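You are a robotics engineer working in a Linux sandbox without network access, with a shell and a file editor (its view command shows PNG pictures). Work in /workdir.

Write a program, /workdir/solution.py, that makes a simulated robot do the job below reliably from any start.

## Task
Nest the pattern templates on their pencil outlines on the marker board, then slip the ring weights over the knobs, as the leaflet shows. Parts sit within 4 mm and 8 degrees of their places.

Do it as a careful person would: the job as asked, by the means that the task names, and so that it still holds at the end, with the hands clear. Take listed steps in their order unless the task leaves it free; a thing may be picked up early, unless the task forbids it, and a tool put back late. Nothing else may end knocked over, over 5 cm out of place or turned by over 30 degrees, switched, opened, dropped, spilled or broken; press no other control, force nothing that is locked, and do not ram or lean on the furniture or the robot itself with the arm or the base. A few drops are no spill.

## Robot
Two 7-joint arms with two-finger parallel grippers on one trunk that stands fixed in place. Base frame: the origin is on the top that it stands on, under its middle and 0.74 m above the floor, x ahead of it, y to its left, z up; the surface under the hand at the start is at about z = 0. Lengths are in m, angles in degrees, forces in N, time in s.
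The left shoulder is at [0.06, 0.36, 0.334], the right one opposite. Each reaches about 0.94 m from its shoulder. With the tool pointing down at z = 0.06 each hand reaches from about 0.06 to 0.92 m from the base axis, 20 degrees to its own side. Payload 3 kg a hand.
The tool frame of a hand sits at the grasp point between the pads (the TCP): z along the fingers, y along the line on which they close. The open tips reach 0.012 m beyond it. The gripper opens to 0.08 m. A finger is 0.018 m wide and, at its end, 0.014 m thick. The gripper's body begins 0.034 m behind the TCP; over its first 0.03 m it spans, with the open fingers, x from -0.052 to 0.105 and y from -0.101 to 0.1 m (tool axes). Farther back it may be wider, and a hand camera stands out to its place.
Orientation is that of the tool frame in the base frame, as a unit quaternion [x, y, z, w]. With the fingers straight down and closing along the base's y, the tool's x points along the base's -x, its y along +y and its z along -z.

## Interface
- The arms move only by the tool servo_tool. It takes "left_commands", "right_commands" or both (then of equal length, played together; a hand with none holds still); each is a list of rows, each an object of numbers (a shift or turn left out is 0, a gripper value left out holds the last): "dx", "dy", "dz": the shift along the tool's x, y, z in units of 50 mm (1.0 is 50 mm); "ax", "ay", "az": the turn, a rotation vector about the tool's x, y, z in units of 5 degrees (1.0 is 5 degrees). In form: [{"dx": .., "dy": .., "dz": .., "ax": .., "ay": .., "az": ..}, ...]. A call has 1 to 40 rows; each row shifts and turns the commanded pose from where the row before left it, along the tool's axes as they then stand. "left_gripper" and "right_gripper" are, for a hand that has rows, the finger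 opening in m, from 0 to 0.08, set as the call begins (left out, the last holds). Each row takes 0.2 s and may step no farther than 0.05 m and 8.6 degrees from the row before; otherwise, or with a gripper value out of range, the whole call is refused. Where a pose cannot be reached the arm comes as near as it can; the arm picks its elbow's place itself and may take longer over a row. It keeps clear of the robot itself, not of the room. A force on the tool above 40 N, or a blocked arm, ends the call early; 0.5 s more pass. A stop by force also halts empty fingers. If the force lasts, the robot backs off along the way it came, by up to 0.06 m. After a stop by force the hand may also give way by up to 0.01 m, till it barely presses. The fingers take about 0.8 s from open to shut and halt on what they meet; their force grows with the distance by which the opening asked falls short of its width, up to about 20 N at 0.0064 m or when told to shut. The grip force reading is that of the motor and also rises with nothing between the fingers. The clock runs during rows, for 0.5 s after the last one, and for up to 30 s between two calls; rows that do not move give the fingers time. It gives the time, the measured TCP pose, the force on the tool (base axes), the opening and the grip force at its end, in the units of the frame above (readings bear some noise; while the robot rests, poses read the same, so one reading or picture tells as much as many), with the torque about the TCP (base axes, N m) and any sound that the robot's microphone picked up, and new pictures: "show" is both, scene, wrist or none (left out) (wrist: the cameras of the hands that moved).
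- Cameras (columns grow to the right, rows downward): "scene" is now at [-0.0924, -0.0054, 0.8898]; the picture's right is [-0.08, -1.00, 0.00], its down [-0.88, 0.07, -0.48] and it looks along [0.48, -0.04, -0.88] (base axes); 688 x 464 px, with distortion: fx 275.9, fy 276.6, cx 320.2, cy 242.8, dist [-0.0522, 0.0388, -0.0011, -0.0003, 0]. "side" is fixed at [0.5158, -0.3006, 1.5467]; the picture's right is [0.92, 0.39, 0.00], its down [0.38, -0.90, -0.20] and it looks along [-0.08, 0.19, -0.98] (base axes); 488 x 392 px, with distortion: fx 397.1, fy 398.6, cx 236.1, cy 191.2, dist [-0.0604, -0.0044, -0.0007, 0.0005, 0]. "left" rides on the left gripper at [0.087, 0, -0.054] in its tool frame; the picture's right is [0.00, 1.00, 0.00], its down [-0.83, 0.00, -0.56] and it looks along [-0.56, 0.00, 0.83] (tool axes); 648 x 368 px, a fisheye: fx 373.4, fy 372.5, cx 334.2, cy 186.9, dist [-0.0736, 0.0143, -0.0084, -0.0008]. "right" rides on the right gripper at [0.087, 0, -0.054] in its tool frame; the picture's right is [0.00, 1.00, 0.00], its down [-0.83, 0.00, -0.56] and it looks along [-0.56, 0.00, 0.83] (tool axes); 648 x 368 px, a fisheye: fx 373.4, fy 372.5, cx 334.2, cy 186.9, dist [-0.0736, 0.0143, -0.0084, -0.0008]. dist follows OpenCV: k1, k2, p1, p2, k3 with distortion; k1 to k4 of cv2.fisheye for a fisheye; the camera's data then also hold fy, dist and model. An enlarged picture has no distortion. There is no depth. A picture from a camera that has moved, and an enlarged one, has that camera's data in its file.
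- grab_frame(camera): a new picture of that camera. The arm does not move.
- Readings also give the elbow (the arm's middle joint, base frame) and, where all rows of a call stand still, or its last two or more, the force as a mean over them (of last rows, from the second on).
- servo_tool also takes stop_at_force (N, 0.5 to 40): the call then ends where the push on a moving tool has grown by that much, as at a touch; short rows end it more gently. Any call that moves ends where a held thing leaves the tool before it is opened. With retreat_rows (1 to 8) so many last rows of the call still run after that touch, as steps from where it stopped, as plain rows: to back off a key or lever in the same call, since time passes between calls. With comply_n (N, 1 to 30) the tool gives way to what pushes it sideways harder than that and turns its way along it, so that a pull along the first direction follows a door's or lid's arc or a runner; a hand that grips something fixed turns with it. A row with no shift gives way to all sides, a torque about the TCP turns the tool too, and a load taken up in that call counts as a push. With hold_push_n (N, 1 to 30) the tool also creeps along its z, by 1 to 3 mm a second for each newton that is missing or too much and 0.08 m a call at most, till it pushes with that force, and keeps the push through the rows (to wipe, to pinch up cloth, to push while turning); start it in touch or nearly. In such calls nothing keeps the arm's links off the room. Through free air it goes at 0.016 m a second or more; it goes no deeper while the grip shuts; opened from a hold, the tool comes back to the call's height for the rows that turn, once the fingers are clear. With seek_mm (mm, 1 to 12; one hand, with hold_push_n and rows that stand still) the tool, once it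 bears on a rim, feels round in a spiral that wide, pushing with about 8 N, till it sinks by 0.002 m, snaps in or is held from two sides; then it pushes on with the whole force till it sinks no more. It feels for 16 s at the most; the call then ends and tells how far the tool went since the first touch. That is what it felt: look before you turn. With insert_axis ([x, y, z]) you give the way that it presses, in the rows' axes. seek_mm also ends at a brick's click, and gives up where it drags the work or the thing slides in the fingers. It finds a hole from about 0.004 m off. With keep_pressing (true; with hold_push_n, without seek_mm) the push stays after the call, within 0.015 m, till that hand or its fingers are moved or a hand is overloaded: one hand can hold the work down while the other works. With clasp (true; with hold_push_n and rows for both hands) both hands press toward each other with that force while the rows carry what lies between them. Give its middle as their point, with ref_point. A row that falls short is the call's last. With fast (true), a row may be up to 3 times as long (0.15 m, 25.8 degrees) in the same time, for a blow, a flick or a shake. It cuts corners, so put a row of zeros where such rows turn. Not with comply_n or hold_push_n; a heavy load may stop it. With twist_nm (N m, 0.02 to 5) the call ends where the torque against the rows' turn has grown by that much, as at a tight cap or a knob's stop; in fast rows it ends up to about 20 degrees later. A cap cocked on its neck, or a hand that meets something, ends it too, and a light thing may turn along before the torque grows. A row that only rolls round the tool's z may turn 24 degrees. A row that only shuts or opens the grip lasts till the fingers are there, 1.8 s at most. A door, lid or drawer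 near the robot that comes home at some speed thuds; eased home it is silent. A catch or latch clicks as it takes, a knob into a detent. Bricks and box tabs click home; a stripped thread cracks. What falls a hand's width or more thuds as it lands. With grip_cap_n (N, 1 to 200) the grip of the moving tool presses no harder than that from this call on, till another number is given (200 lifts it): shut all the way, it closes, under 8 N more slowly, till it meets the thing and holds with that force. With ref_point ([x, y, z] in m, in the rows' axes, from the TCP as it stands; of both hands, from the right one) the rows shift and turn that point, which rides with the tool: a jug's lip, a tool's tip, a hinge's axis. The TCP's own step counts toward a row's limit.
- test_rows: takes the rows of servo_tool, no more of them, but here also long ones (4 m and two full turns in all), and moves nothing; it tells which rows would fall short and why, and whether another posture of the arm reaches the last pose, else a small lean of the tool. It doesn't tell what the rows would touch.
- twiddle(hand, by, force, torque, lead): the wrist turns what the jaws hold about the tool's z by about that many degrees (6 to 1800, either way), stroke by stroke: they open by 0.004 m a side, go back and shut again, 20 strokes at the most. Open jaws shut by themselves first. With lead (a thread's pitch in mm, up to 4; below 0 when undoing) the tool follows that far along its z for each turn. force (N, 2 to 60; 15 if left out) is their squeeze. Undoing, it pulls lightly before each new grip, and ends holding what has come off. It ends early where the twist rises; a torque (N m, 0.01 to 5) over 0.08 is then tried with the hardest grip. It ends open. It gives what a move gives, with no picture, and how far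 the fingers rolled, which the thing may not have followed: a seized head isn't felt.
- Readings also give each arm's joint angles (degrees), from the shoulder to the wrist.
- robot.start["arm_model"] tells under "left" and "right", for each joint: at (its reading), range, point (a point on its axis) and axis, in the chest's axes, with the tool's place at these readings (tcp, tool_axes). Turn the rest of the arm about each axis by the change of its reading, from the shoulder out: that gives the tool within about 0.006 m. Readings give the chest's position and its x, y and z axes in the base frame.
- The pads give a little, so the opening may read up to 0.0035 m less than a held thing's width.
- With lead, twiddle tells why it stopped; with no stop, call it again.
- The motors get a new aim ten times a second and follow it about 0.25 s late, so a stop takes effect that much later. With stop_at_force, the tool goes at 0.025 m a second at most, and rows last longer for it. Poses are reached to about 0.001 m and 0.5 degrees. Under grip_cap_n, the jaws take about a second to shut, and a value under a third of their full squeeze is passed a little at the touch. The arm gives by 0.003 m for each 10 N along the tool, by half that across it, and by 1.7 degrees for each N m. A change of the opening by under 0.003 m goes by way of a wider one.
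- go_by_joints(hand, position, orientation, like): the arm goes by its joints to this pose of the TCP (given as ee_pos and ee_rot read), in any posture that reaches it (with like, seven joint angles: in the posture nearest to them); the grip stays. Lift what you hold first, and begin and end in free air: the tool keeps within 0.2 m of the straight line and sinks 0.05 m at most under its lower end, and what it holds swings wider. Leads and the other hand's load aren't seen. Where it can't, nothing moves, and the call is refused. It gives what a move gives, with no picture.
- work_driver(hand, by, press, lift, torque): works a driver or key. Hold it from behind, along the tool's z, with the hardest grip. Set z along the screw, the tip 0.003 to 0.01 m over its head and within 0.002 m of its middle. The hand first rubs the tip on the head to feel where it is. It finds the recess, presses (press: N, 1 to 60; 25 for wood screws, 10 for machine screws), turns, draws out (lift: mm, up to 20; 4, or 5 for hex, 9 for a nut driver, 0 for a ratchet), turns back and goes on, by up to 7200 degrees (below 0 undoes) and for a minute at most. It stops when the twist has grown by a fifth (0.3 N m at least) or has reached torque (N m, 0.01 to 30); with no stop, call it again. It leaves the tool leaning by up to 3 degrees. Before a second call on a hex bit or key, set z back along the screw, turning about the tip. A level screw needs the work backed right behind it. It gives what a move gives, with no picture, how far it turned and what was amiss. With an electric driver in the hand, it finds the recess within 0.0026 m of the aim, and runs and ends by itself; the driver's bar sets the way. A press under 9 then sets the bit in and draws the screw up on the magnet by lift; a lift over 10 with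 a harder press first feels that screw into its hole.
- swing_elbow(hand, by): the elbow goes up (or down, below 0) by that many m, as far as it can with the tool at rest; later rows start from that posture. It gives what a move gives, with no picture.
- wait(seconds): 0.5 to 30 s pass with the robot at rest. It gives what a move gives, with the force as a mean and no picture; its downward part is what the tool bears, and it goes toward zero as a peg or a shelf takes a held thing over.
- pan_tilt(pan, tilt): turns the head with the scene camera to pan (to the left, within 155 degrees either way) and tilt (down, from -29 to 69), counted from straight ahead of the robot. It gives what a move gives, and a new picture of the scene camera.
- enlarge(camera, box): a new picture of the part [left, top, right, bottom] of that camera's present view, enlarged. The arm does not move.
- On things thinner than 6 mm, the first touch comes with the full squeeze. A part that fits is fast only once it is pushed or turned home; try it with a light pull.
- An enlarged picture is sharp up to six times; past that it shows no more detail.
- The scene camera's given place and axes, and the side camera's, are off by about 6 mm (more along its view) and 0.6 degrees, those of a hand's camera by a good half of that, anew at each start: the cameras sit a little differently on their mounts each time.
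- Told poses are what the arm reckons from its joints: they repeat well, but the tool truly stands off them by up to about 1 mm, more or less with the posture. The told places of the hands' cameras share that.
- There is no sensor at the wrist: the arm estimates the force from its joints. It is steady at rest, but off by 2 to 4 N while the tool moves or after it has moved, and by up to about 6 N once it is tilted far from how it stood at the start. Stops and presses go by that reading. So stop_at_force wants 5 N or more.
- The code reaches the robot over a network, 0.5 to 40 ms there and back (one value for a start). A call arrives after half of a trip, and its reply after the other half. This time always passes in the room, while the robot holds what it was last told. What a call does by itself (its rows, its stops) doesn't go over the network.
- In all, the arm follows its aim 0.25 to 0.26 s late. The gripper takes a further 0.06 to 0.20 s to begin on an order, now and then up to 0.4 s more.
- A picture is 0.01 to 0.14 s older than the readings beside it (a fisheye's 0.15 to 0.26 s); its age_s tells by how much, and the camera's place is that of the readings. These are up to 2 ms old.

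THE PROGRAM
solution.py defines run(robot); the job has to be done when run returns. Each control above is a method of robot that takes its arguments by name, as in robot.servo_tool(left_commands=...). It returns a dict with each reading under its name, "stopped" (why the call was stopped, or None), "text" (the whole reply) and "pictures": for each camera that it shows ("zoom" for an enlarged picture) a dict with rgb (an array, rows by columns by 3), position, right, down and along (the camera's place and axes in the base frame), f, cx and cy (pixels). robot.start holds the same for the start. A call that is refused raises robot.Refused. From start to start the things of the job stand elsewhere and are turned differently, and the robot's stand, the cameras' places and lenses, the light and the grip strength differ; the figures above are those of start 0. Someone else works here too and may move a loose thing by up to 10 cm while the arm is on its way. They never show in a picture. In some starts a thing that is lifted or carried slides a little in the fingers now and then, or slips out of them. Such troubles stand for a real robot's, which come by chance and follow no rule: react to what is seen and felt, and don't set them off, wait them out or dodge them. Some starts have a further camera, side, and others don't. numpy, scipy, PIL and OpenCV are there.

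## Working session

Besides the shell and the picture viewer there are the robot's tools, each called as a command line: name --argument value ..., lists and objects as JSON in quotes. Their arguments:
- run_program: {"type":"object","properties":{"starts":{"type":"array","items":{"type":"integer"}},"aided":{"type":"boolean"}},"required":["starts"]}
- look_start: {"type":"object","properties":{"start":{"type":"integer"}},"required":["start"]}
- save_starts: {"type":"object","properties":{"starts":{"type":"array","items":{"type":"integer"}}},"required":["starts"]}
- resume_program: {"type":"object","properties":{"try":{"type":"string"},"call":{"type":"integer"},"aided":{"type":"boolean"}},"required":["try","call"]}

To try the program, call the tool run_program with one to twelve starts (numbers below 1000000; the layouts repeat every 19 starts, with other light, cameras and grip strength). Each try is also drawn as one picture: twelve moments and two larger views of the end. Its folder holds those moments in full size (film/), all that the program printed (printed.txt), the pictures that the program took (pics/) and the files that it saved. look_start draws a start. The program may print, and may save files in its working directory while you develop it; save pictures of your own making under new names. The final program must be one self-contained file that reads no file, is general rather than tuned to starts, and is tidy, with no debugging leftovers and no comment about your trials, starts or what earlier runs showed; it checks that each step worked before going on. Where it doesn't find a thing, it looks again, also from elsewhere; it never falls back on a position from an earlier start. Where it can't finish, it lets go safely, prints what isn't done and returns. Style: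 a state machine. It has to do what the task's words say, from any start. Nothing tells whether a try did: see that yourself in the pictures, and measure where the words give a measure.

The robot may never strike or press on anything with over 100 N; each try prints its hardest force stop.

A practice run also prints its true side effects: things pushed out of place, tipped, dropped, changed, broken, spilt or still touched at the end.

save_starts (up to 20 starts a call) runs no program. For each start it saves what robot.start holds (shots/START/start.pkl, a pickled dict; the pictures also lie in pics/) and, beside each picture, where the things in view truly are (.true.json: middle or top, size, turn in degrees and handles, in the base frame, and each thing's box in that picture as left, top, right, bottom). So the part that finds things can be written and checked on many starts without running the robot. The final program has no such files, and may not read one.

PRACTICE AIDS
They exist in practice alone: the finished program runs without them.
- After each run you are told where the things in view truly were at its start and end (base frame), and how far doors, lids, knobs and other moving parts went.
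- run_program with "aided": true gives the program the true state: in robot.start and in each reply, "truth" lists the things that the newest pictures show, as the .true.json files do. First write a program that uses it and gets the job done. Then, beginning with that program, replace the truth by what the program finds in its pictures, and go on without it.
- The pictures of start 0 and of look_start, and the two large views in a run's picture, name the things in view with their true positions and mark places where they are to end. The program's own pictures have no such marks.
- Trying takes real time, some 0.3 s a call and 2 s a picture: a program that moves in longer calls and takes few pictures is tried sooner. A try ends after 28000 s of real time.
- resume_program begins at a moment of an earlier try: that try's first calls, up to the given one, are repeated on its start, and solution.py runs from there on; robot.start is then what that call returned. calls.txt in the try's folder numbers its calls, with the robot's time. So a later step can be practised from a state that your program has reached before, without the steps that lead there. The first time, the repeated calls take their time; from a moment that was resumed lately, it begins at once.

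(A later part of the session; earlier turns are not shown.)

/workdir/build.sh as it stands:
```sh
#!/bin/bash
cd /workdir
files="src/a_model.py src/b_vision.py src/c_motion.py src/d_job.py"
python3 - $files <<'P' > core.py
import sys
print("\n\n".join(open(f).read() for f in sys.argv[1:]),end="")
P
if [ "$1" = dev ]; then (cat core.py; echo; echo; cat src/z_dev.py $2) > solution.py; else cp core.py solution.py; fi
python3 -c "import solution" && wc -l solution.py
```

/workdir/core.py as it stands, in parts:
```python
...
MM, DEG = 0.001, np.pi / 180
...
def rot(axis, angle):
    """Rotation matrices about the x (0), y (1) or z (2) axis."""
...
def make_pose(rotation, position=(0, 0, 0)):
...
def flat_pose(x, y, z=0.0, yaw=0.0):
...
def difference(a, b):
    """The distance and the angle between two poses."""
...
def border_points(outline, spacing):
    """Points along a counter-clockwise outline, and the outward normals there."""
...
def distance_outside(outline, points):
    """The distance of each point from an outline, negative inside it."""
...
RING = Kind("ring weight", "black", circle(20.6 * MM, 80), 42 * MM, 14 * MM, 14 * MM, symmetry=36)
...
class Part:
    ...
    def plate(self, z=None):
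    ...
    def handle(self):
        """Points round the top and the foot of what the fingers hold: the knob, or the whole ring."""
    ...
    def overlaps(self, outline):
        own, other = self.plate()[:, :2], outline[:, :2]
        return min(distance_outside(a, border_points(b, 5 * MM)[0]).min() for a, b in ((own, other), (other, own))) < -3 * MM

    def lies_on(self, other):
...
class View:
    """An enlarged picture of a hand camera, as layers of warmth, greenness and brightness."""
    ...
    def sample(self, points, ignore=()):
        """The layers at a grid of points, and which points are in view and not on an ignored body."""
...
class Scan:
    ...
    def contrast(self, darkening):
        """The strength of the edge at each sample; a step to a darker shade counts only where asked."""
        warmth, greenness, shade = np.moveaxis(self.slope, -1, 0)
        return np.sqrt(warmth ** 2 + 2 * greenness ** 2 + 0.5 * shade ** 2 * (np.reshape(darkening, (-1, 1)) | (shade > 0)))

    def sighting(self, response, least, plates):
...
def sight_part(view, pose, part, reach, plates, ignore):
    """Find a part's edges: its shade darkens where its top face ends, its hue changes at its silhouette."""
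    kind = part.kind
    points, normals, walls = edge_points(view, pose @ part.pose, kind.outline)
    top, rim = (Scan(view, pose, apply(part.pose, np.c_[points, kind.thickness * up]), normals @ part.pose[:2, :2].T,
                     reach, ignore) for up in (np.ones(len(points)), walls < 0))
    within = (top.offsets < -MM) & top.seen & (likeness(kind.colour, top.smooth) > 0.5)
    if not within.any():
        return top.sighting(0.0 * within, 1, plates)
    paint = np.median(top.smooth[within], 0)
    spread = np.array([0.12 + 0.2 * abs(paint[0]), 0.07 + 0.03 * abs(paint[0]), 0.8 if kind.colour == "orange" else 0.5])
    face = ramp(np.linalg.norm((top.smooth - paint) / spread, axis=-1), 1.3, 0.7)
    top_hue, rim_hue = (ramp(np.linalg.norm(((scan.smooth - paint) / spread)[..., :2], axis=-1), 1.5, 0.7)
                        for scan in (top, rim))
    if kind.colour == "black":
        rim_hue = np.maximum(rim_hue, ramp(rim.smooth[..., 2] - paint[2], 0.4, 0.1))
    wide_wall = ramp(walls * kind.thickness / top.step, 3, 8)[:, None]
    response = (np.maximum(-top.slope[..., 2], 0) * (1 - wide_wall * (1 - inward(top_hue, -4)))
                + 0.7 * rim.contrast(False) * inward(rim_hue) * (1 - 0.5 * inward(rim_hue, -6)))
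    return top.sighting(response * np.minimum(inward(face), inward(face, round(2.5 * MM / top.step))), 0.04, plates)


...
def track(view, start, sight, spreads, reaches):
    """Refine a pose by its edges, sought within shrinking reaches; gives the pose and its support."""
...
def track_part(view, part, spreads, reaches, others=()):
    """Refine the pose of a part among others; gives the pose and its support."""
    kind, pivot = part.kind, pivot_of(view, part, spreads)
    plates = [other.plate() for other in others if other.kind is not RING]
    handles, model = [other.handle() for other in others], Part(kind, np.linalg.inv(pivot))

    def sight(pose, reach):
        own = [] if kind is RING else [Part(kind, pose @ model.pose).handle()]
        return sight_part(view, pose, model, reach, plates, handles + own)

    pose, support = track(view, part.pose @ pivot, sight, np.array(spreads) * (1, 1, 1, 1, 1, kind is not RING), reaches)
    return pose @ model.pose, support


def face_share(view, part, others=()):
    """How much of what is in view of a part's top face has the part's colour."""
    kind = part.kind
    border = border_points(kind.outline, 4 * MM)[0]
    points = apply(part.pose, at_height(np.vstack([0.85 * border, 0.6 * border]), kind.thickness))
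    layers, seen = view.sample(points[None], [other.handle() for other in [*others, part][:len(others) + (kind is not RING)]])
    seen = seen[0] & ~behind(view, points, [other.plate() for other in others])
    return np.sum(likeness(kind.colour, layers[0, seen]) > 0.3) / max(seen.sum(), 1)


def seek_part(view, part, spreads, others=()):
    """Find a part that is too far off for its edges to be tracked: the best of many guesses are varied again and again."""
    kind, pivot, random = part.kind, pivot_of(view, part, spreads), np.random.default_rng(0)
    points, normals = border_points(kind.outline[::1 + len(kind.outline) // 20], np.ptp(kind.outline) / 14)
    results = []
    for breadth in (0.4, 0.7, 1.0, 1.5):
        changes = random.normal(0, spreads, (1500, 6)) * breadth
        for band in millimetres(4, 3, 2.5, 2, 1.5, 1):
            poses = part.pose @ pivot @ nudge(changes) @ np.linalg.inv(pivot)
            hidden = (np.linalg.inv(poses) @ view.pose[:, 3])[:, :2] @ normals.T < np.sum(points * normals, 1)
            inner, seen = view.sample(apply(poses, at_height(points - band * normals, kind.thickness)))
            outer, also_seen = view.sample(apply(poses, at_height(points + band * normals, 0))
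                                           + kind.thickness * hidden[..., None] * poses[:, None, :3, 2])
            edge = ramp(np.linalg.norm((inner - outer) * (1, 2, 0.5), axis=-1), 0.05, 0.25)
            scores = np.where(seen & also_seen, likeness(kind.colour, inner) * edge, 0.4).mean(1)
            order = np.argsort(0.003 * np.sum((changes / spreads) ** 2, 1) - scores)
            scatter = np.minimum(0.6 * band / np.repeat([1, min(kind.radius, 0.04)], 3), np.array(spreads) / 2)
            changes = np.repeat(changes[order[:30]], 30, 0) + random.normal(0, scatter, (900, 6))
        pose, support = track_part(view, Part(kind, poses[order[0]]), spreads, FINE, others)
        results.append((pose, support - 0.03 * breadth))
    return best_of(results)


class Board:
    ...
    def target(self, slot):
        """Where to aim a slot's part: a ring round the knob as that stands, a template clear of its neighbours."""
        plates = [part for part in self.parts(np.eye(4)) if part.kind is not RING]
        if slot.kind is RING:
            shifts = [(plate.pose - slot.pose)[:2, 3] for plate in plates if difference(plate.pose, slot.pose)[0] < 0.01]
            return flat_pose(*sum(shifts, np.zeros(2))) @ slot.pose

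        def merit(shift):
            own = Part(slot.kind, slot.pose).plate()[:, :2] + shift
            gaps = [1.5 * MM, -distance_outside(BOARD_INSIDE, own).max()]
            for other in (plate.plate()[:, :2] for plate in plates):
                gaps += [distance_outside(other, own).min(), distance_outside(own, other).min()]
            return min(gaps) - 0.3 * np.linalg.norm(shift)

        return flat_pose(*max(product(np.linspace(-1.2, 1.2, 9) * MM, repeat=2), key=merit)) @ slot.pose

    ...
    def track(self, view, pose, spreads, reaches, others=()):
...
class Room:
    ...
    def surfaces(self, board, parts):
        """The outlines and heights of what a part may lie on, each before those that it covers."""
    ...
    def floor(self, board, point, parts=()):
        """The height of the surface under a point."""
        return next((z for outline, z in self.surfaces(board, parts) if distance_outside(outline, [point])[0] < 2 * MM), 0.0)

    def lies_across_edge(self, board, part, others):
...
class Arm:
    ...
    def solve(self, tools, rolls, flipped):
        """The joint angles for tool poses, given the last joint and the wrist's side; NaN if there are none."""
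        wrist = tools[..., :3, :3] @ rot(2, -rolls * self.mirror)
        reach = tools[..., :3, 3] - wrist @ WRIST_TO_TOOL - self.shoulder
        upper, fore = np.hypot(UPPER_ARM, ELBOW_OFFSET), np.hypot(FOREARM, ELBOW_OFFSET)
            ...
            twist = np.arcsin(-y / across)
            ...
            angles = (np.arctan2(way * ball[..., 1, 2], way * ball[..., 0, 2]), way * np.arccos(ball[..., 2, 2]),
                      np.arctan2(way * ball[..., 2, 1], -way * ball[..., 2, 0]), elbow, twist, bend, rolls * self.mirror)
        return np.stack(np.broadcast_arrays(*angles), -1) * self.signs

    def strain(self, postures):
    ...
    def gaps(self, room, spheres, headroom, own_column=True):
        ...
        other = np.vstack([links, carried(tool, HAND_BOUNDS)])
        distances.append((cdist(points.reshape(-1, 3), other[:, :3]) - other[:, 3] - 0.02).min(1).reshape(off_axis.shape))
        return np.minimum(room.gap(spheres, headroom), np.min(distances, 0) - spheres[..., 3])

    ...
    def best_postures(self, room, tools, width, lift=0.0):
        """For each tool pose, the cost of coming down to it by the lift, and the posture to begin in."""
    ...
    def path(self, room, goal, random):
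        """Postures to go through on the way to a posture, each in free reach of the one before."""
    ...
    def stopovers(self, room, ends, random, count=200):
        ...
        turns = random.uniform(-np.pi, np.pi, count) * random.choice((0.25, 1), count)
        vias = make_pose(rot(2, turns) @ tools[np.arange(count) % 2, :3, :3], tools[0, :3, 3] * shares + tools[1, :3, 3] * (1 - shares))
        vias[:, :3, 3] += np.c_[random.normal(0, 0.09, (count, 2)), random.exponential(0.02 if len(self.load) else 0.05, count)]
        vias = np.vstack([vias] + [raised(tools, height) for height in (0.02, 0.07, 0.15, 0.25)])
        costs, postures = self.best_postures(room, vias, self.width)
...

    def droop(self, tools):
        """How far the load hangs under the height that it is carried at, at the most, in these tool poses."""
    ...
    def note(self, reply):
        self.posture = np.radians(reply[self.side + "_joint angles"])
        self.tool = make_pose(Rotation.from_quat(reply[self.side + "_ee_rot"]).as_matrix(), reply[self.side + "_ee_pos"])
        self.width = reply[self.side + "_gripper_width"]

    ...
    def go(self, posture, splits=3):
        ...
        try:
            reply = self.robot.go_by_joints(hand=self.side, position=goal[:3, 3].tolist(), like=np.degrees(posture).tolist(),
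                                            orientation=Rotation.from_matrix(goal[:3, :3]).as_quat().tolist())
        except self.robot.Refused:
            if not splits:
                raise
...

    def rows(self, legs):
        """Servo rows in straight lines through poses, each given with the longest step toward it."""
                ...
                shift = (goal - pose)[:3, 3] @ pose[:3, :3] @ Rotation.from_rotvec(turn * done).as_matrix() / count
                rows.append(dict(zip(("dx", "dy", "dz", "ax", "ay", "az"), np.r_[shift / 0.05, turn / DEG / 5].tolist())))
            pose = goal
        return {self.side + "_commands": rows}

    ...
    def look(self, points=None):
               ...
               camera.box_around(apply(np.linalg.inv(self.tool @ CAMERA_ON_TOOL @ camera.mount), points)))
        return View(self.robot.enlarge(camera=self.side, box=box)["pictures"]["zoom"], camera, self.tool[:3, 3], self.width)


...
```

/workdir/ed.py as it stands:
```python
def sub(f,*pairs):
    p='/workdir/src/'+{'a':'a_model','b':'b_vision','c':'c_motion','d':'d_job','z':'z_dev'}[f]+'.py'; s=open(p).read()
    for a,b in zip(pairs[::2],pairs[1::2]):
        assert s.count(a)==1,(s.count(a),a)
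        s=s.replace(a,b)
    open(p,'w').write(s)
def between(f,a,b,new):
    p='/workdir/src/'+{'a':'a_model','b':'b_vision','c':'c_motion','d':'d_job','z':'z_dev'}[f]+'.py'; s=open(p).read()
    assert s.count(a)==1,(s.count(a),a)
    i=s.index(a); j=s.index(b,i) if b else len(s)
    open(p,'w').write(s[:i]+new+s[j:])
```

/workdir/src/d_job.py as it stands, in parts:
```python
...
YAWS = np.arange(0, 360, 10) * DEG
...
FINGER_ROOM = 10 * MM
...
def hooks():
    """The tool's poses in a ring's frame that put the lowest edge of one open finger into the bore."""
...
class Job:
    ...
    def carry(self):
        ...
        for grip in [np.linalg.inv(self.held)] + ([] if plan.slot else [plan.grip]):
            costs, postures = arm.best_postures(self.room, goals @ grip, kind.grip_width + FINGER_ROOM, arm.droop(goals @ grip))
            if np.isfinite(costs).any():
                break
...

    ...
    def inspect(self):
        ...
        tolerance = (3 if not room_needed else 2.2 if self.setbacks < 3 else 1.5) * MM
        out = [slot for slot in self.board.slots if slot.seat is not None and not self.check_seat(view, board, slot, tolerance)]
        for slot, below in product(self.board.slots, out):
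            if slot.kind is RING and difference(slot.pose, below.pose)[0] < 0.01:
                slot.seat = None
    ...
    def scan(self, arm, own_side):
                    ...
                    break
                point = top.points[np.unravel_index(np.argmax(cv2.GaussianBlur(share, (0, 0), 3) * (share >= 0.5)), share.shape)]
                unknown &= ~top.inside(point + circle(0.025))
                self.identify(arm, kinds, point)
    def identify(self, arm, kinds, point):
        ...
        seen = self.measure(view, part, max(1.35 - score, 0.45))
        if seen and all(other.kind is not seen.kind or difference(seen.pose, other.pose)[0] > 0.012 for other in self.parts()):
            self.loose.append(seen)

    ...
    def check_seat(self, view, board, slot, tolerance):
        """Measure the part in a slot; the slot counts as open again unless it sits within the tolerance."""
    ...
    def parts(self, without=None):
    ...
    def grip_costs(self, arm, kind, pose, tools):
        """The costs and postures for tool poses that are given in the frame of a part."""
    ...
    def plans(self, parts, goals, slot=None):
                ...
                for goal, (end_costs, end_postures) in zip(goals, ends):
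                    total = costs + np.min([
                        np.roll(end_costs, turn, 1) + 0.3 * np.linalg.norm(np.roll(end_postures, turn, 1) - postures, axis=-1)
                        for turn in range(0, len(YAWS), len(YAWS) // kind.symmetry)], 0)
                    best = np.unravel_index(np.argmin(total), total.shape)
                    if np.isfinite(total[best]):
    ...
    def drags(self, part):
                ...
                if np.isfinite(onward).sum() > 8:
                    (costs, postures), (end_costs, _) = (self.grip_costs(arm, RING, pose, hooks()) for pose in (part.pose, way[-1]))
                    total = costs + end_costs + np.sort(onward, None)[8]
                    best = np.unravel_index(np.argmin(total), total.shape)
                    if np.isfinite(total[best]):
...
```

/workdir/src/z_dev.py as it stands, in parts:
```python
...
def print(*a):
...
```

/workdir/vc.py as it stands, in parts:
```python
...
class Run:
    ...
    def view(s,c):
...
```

View /workdir/runs/024_start49/film.png

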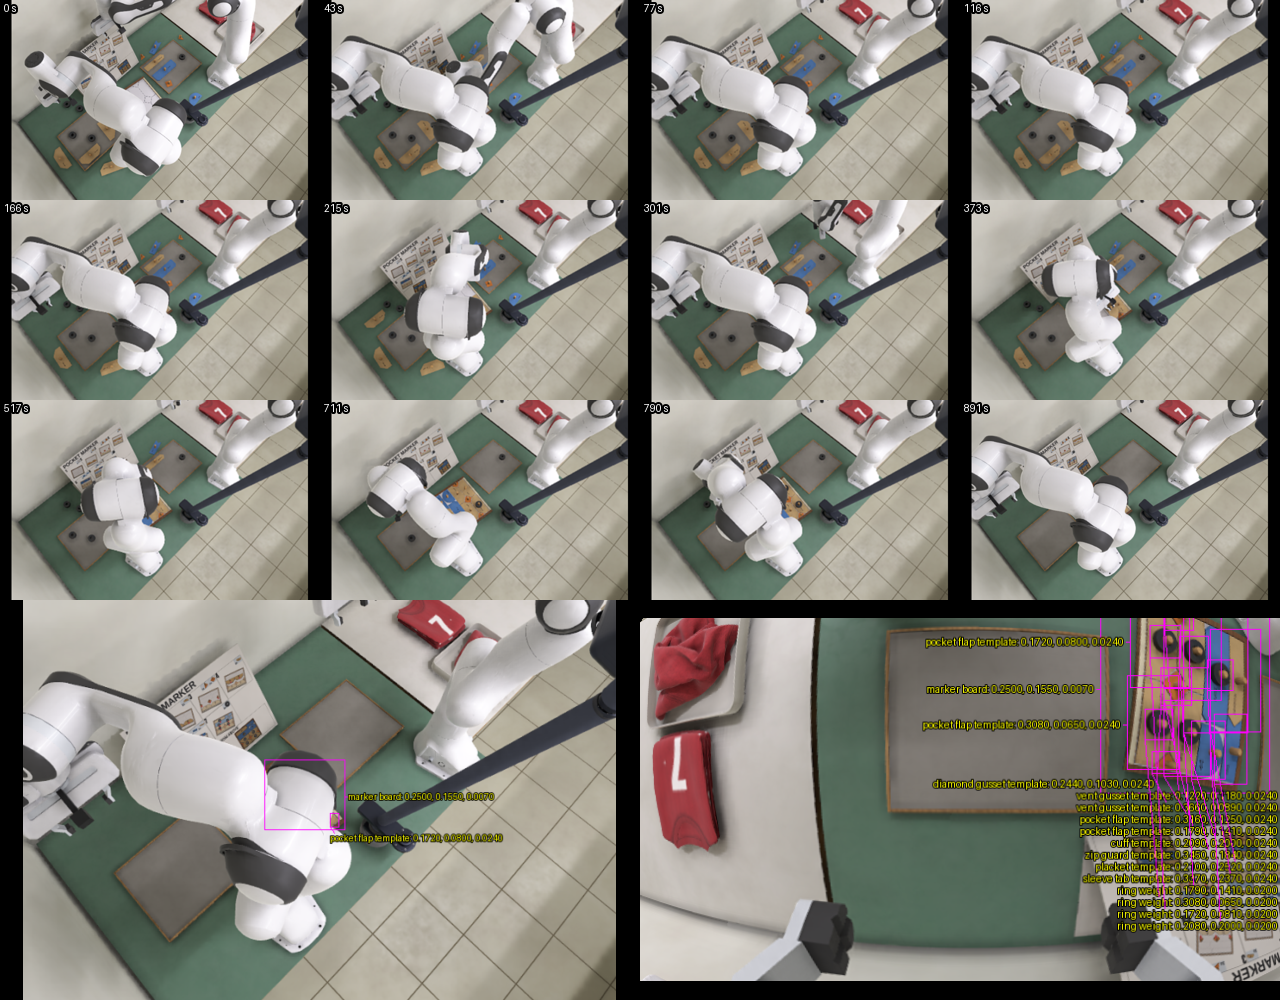

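```bash
cd /workdir && cat > /tmp/e2.py <<'EOF'
import sys; sys.path.insert(0,'/workdir')
from ed import *
sub('a','''        return min(distance_outside(a, border_points(b, 5 * MM)[0]).min() for a, b in ((own, other), (other, own))) < -3 * MM
''','''        return any(distance_outside(a, border_points(b, 5 * MM)[0]).min() < -3 * MM
                   for a, b in ((own, other), (other, own)))
''')
sub('b','''        return np.sqrt(warmth ** 2 + 2 * greenness ** 2 + 0.5 * shade ** 2 * (np.reshape(darkening, (-1, 1)) | (shade > 0)))
''','''        shade = shade * (np.reshape(darkening, (-1, 1)) | (shade > 0))
        return np.sqrt(warmth ** 2 + 2 * greenness ** 2 + 0.5 * shade ** 2)
''','''    spread = np.array([0.12 + 0.2 * abs(paint[0]), 0.07 + 0.03 * abs(paint[0]), 0.8 if kind.colour == "orange" else 0.5])
''','''    spread = np.array([0.2, 0.03, 0]) * abs(paint[0]) + (0.12, 0.07, 0.8 if kind.colour == "orange" else 0.5)
''','''    pose, support = track(view, part.pose @ pivot, sight, np.array(spreads) * (1, 1, 1, 1, 1, kind is not RING), reaches)
''','''    spreads = np.array(spreads) * (1, 1, 1, 1, 1, kind is not RING)
    pose, support = track(view, part.pose @ pivot, sight, spreads, reaches)
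''','''    layers, seen = view.sample(points[None], [other.handle() for other in [*others, part][:len(others) + (kind is not RING)]])
''','''    own = [] if kind is RING else [part.handle()]
    layers, seen = view.sample(points[None], [other.handle() for other in others] + own)
''','''    """Find a part that is too far off for its edges to be tracked: the best of many guesses are varied again and again."""
''','''    """Find a part that is too far off to be tracked: the best of many guesses are varied again and again."""
''','''            shifts = [(plate.pose - slot.pose)[:2, 3] for plate in plates if difference(plate.pose, slot.pose)[0] < 0.01]
            return flat_pose(*sum(shifts, np.zeros(2))) @ slot.pose
''','''            below = next((plate.pose for plate in plates if difference(plate.pose, slot.pose)[0] < 0.01), slot.pose)
            return flat_pose(*(below - slot.pose)[:2, 3]) @ slot.pose
''')
sub('c','''        return next((z for outline, z in self.surfaces(board, parts) if distance_outside(outline, [point])[0] < 2 * MM), 0.0)
''','''        heights = (z for outline, z in self.surfaces(board, parts) if distance_outside(outline, [point])[0] < 2 * MM)
        return next(heights, 0.0)
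''','''                      np.arctan2(way * ball[..., 2, 1], -way * ball[..., 2, 0]), elbow, twist, bend, rolls * self.mirror)
''','''                      np.arctan2(way * ball[..., 2, 1], -way * ball[..., 2, 0]),
                      elbow, twist, bend, rolls * self.mirror)
''','''        distances.append((cdist(points.reshape(-1, 3), other[:, :3]) - other[:, 3] - 0.02).min(1).reshape(off_axis.shape))
''','''        from_other = cdist(points.reshape(-1, 3), other[:, :3]) - other[:, 3] - 0.02
        distances.append(from_other.min(1).reshape(points.shape[:-1]))
''','''        vias = make_pose(rot(2, turns) @ tools[np.arange(count) % 2, :3, :3], tools[0, :3, 3] * shares + tools[1, :3, 3] * (1 - shares))
        vias[:, :3, 3] += np.c_[random.normal(0, 0.09, (count, 2)), random.exponential(0.02 if len(self.load) else 0.05, count)]
''','''        detours = np.c_[random.normal(0, 0.09, (count, 2)), random.exponential(0.02 if len(self.load) else 0.05, count)]
        vias = make_pose(rot(2, turns) @ tools[np.arange(count) % 2, :3, :3],
                         tools[0, :3, 3] * shares + tools[1, :3, 3] * (1 - shares) + detours)
''','''        self.tool = make_pose(Rotation.from_quat(reply[self.side + "_ee_rot"]).as_matrix(), reply[self.side + "_ee_pos"])
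''','''        rotation = Rotation.from_quat(reply[self.side + "_ee_rot"])
        self.tool = make_pose(rotation.as_matrix(), reply[self.side + "_ee_pos"])
''','''            reply = self.robot.go_by_joints(hand=self.side, position=goal[:3, 3].tolist(), like=np.degrees(posture).tolist(),
                                            orientation=Rotation.from_matrix(goal[:3, :3]).as_quat().tolist())
''','''            reply = self.robot.go_by_joints(hand=self.side, position=goal[:3, 3].tolist(),
                                            orientation=Rotation.from_matrix(goal[:3, :3]).as_quat().tolist(),
                                            like=np.degrees(posture).tolist())
''','''                rows.append(dict(zip(("dx", "dy", "dz", "ax", "ay", "az"), np.r_[shift / 0.05, turn / DEG / 5].tolist())))
''','''                units = np.r_[shift / (50 * MM), turn / (5 * DEG)]
                rows.append(dict(zip(("dx", "dy", "dz", "ax", "ay", "az"), units.tolist())))
''','''        return View(self.robot.enlarge(camera=self.side, box=box)["pictures"]["zoom"], camera, self.tool[:3, 3], self.width)
''','''        picture = self.robot.enlarge(camera=self.side, box=box)["pictures"]["zoom"]
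        return View(picture, camera, self.tool[:3, 3], self.width)
''')
sub('d','''            costs, postures = arm.best_postures(self.room, goals @ grip, kind.grip_width + FINGER_ROOM, arm.droop(goals @ grip))
''','''            tools = goals @ grip
            costs, postures = arm.best_postures(self.room, tools, kind.grip_width + FINGER_ROOM, arm.droop(tools))
''','''        out = [slot for slot in self.board.slots if slot.seat is not None and not self.check_seat(view, board, slot, tolerance)]
''','''        out = [slot for slot in self.board.slots
               if slot.seat is not None and not self.check_seat(view, board, slot, tolerance)]
''','''                point = top.points[np.unravel_index(np.argmax(cv2.GaussianBlur(share, (0, 0), 3) * (share >= 0.5)), share.shape)]
''','''                peak = np.argmax(cv2.GaussianBlur(share, (0, 0), 3) * (share >= 0.5))
                point = top.points.reshape(-1, 2)[peak]
''','''        if seen and all(other.kind is not seen.kind or difference(seen.pose, other.pose)[0] > 0.012 for other in self.parts()):
''','''        if seen and all(difference(seen.pose, other.pose)[0] > 0.012
                        for other in self.parts() if other.kind is seen.kind):
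''','''                    total = costs + np.min([
                        np.roll(end_costs, turn, 1) + 0.3 * np.linalg.norm(np.roll(end_postures, turn, 1) - postures, axis=-1)
                        for turn in range(0, len(YAWS), len(YAWS) // kind.symmetry)], 0)
''','''                    total = costs + np.min([np.roll(end_costs, turn, 1)
                                            + 0.3 * np.linalg.norm(np.roll(end_postures, turn, 1) - postures, axis=-1)
                                            for turn in range(0, len(YAWS), len(YAWS) // kind.symmetry)], 0)
''','''                    (costs, postures), (end_costs, _) = (self.grip_costs(arm, RING, pose, hooks()) for pose in (part.pose, way[-1]))
                    total = costs + end_costs + np.sort(onward, None)[8]
''','''                    costs, postures = self.grip_costs(arm, RING, part.pose, hooks())
                    total = costs + self.grip_costs(arm, RING, way[-1], hooks())[0] + np.sort(onward, None)[8]
''')
EOF
python3 /tmp/e2.py && ./build.sh dev && awk 'length>120{print FILENAME":"FNR": "$0}' src/[a-d]*.py; python3 - <<'EOF'
import ast,re
s=open('/workdir/core.py').read(); t=ast.parse(s)
names=set()
for n in ast.walk(t):
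    if isinstance(n,(ast.FunctionDef,ast.ClassDef)): names.add(n.name)
for n in t.body:
    if isinstance(n,ast.Assign):
        for x in ast.walk(n.targets[0]):
            if isinstance(x,ast.Name): names.add(x.id)
    if isinstance(n,(ast.Import,ast.ImportFrom)):
        for a in n.names: names.add(a.asname or a.name)
print([n for n in names if len(re.findall(r'\b'+n+r'\b',s,re.I))<2])
EOF
grep -n "grip_width + FINGER_ROOM" src/d_job.py | wc -l
```

```text
1965 solution.py
['__add__']
7
```

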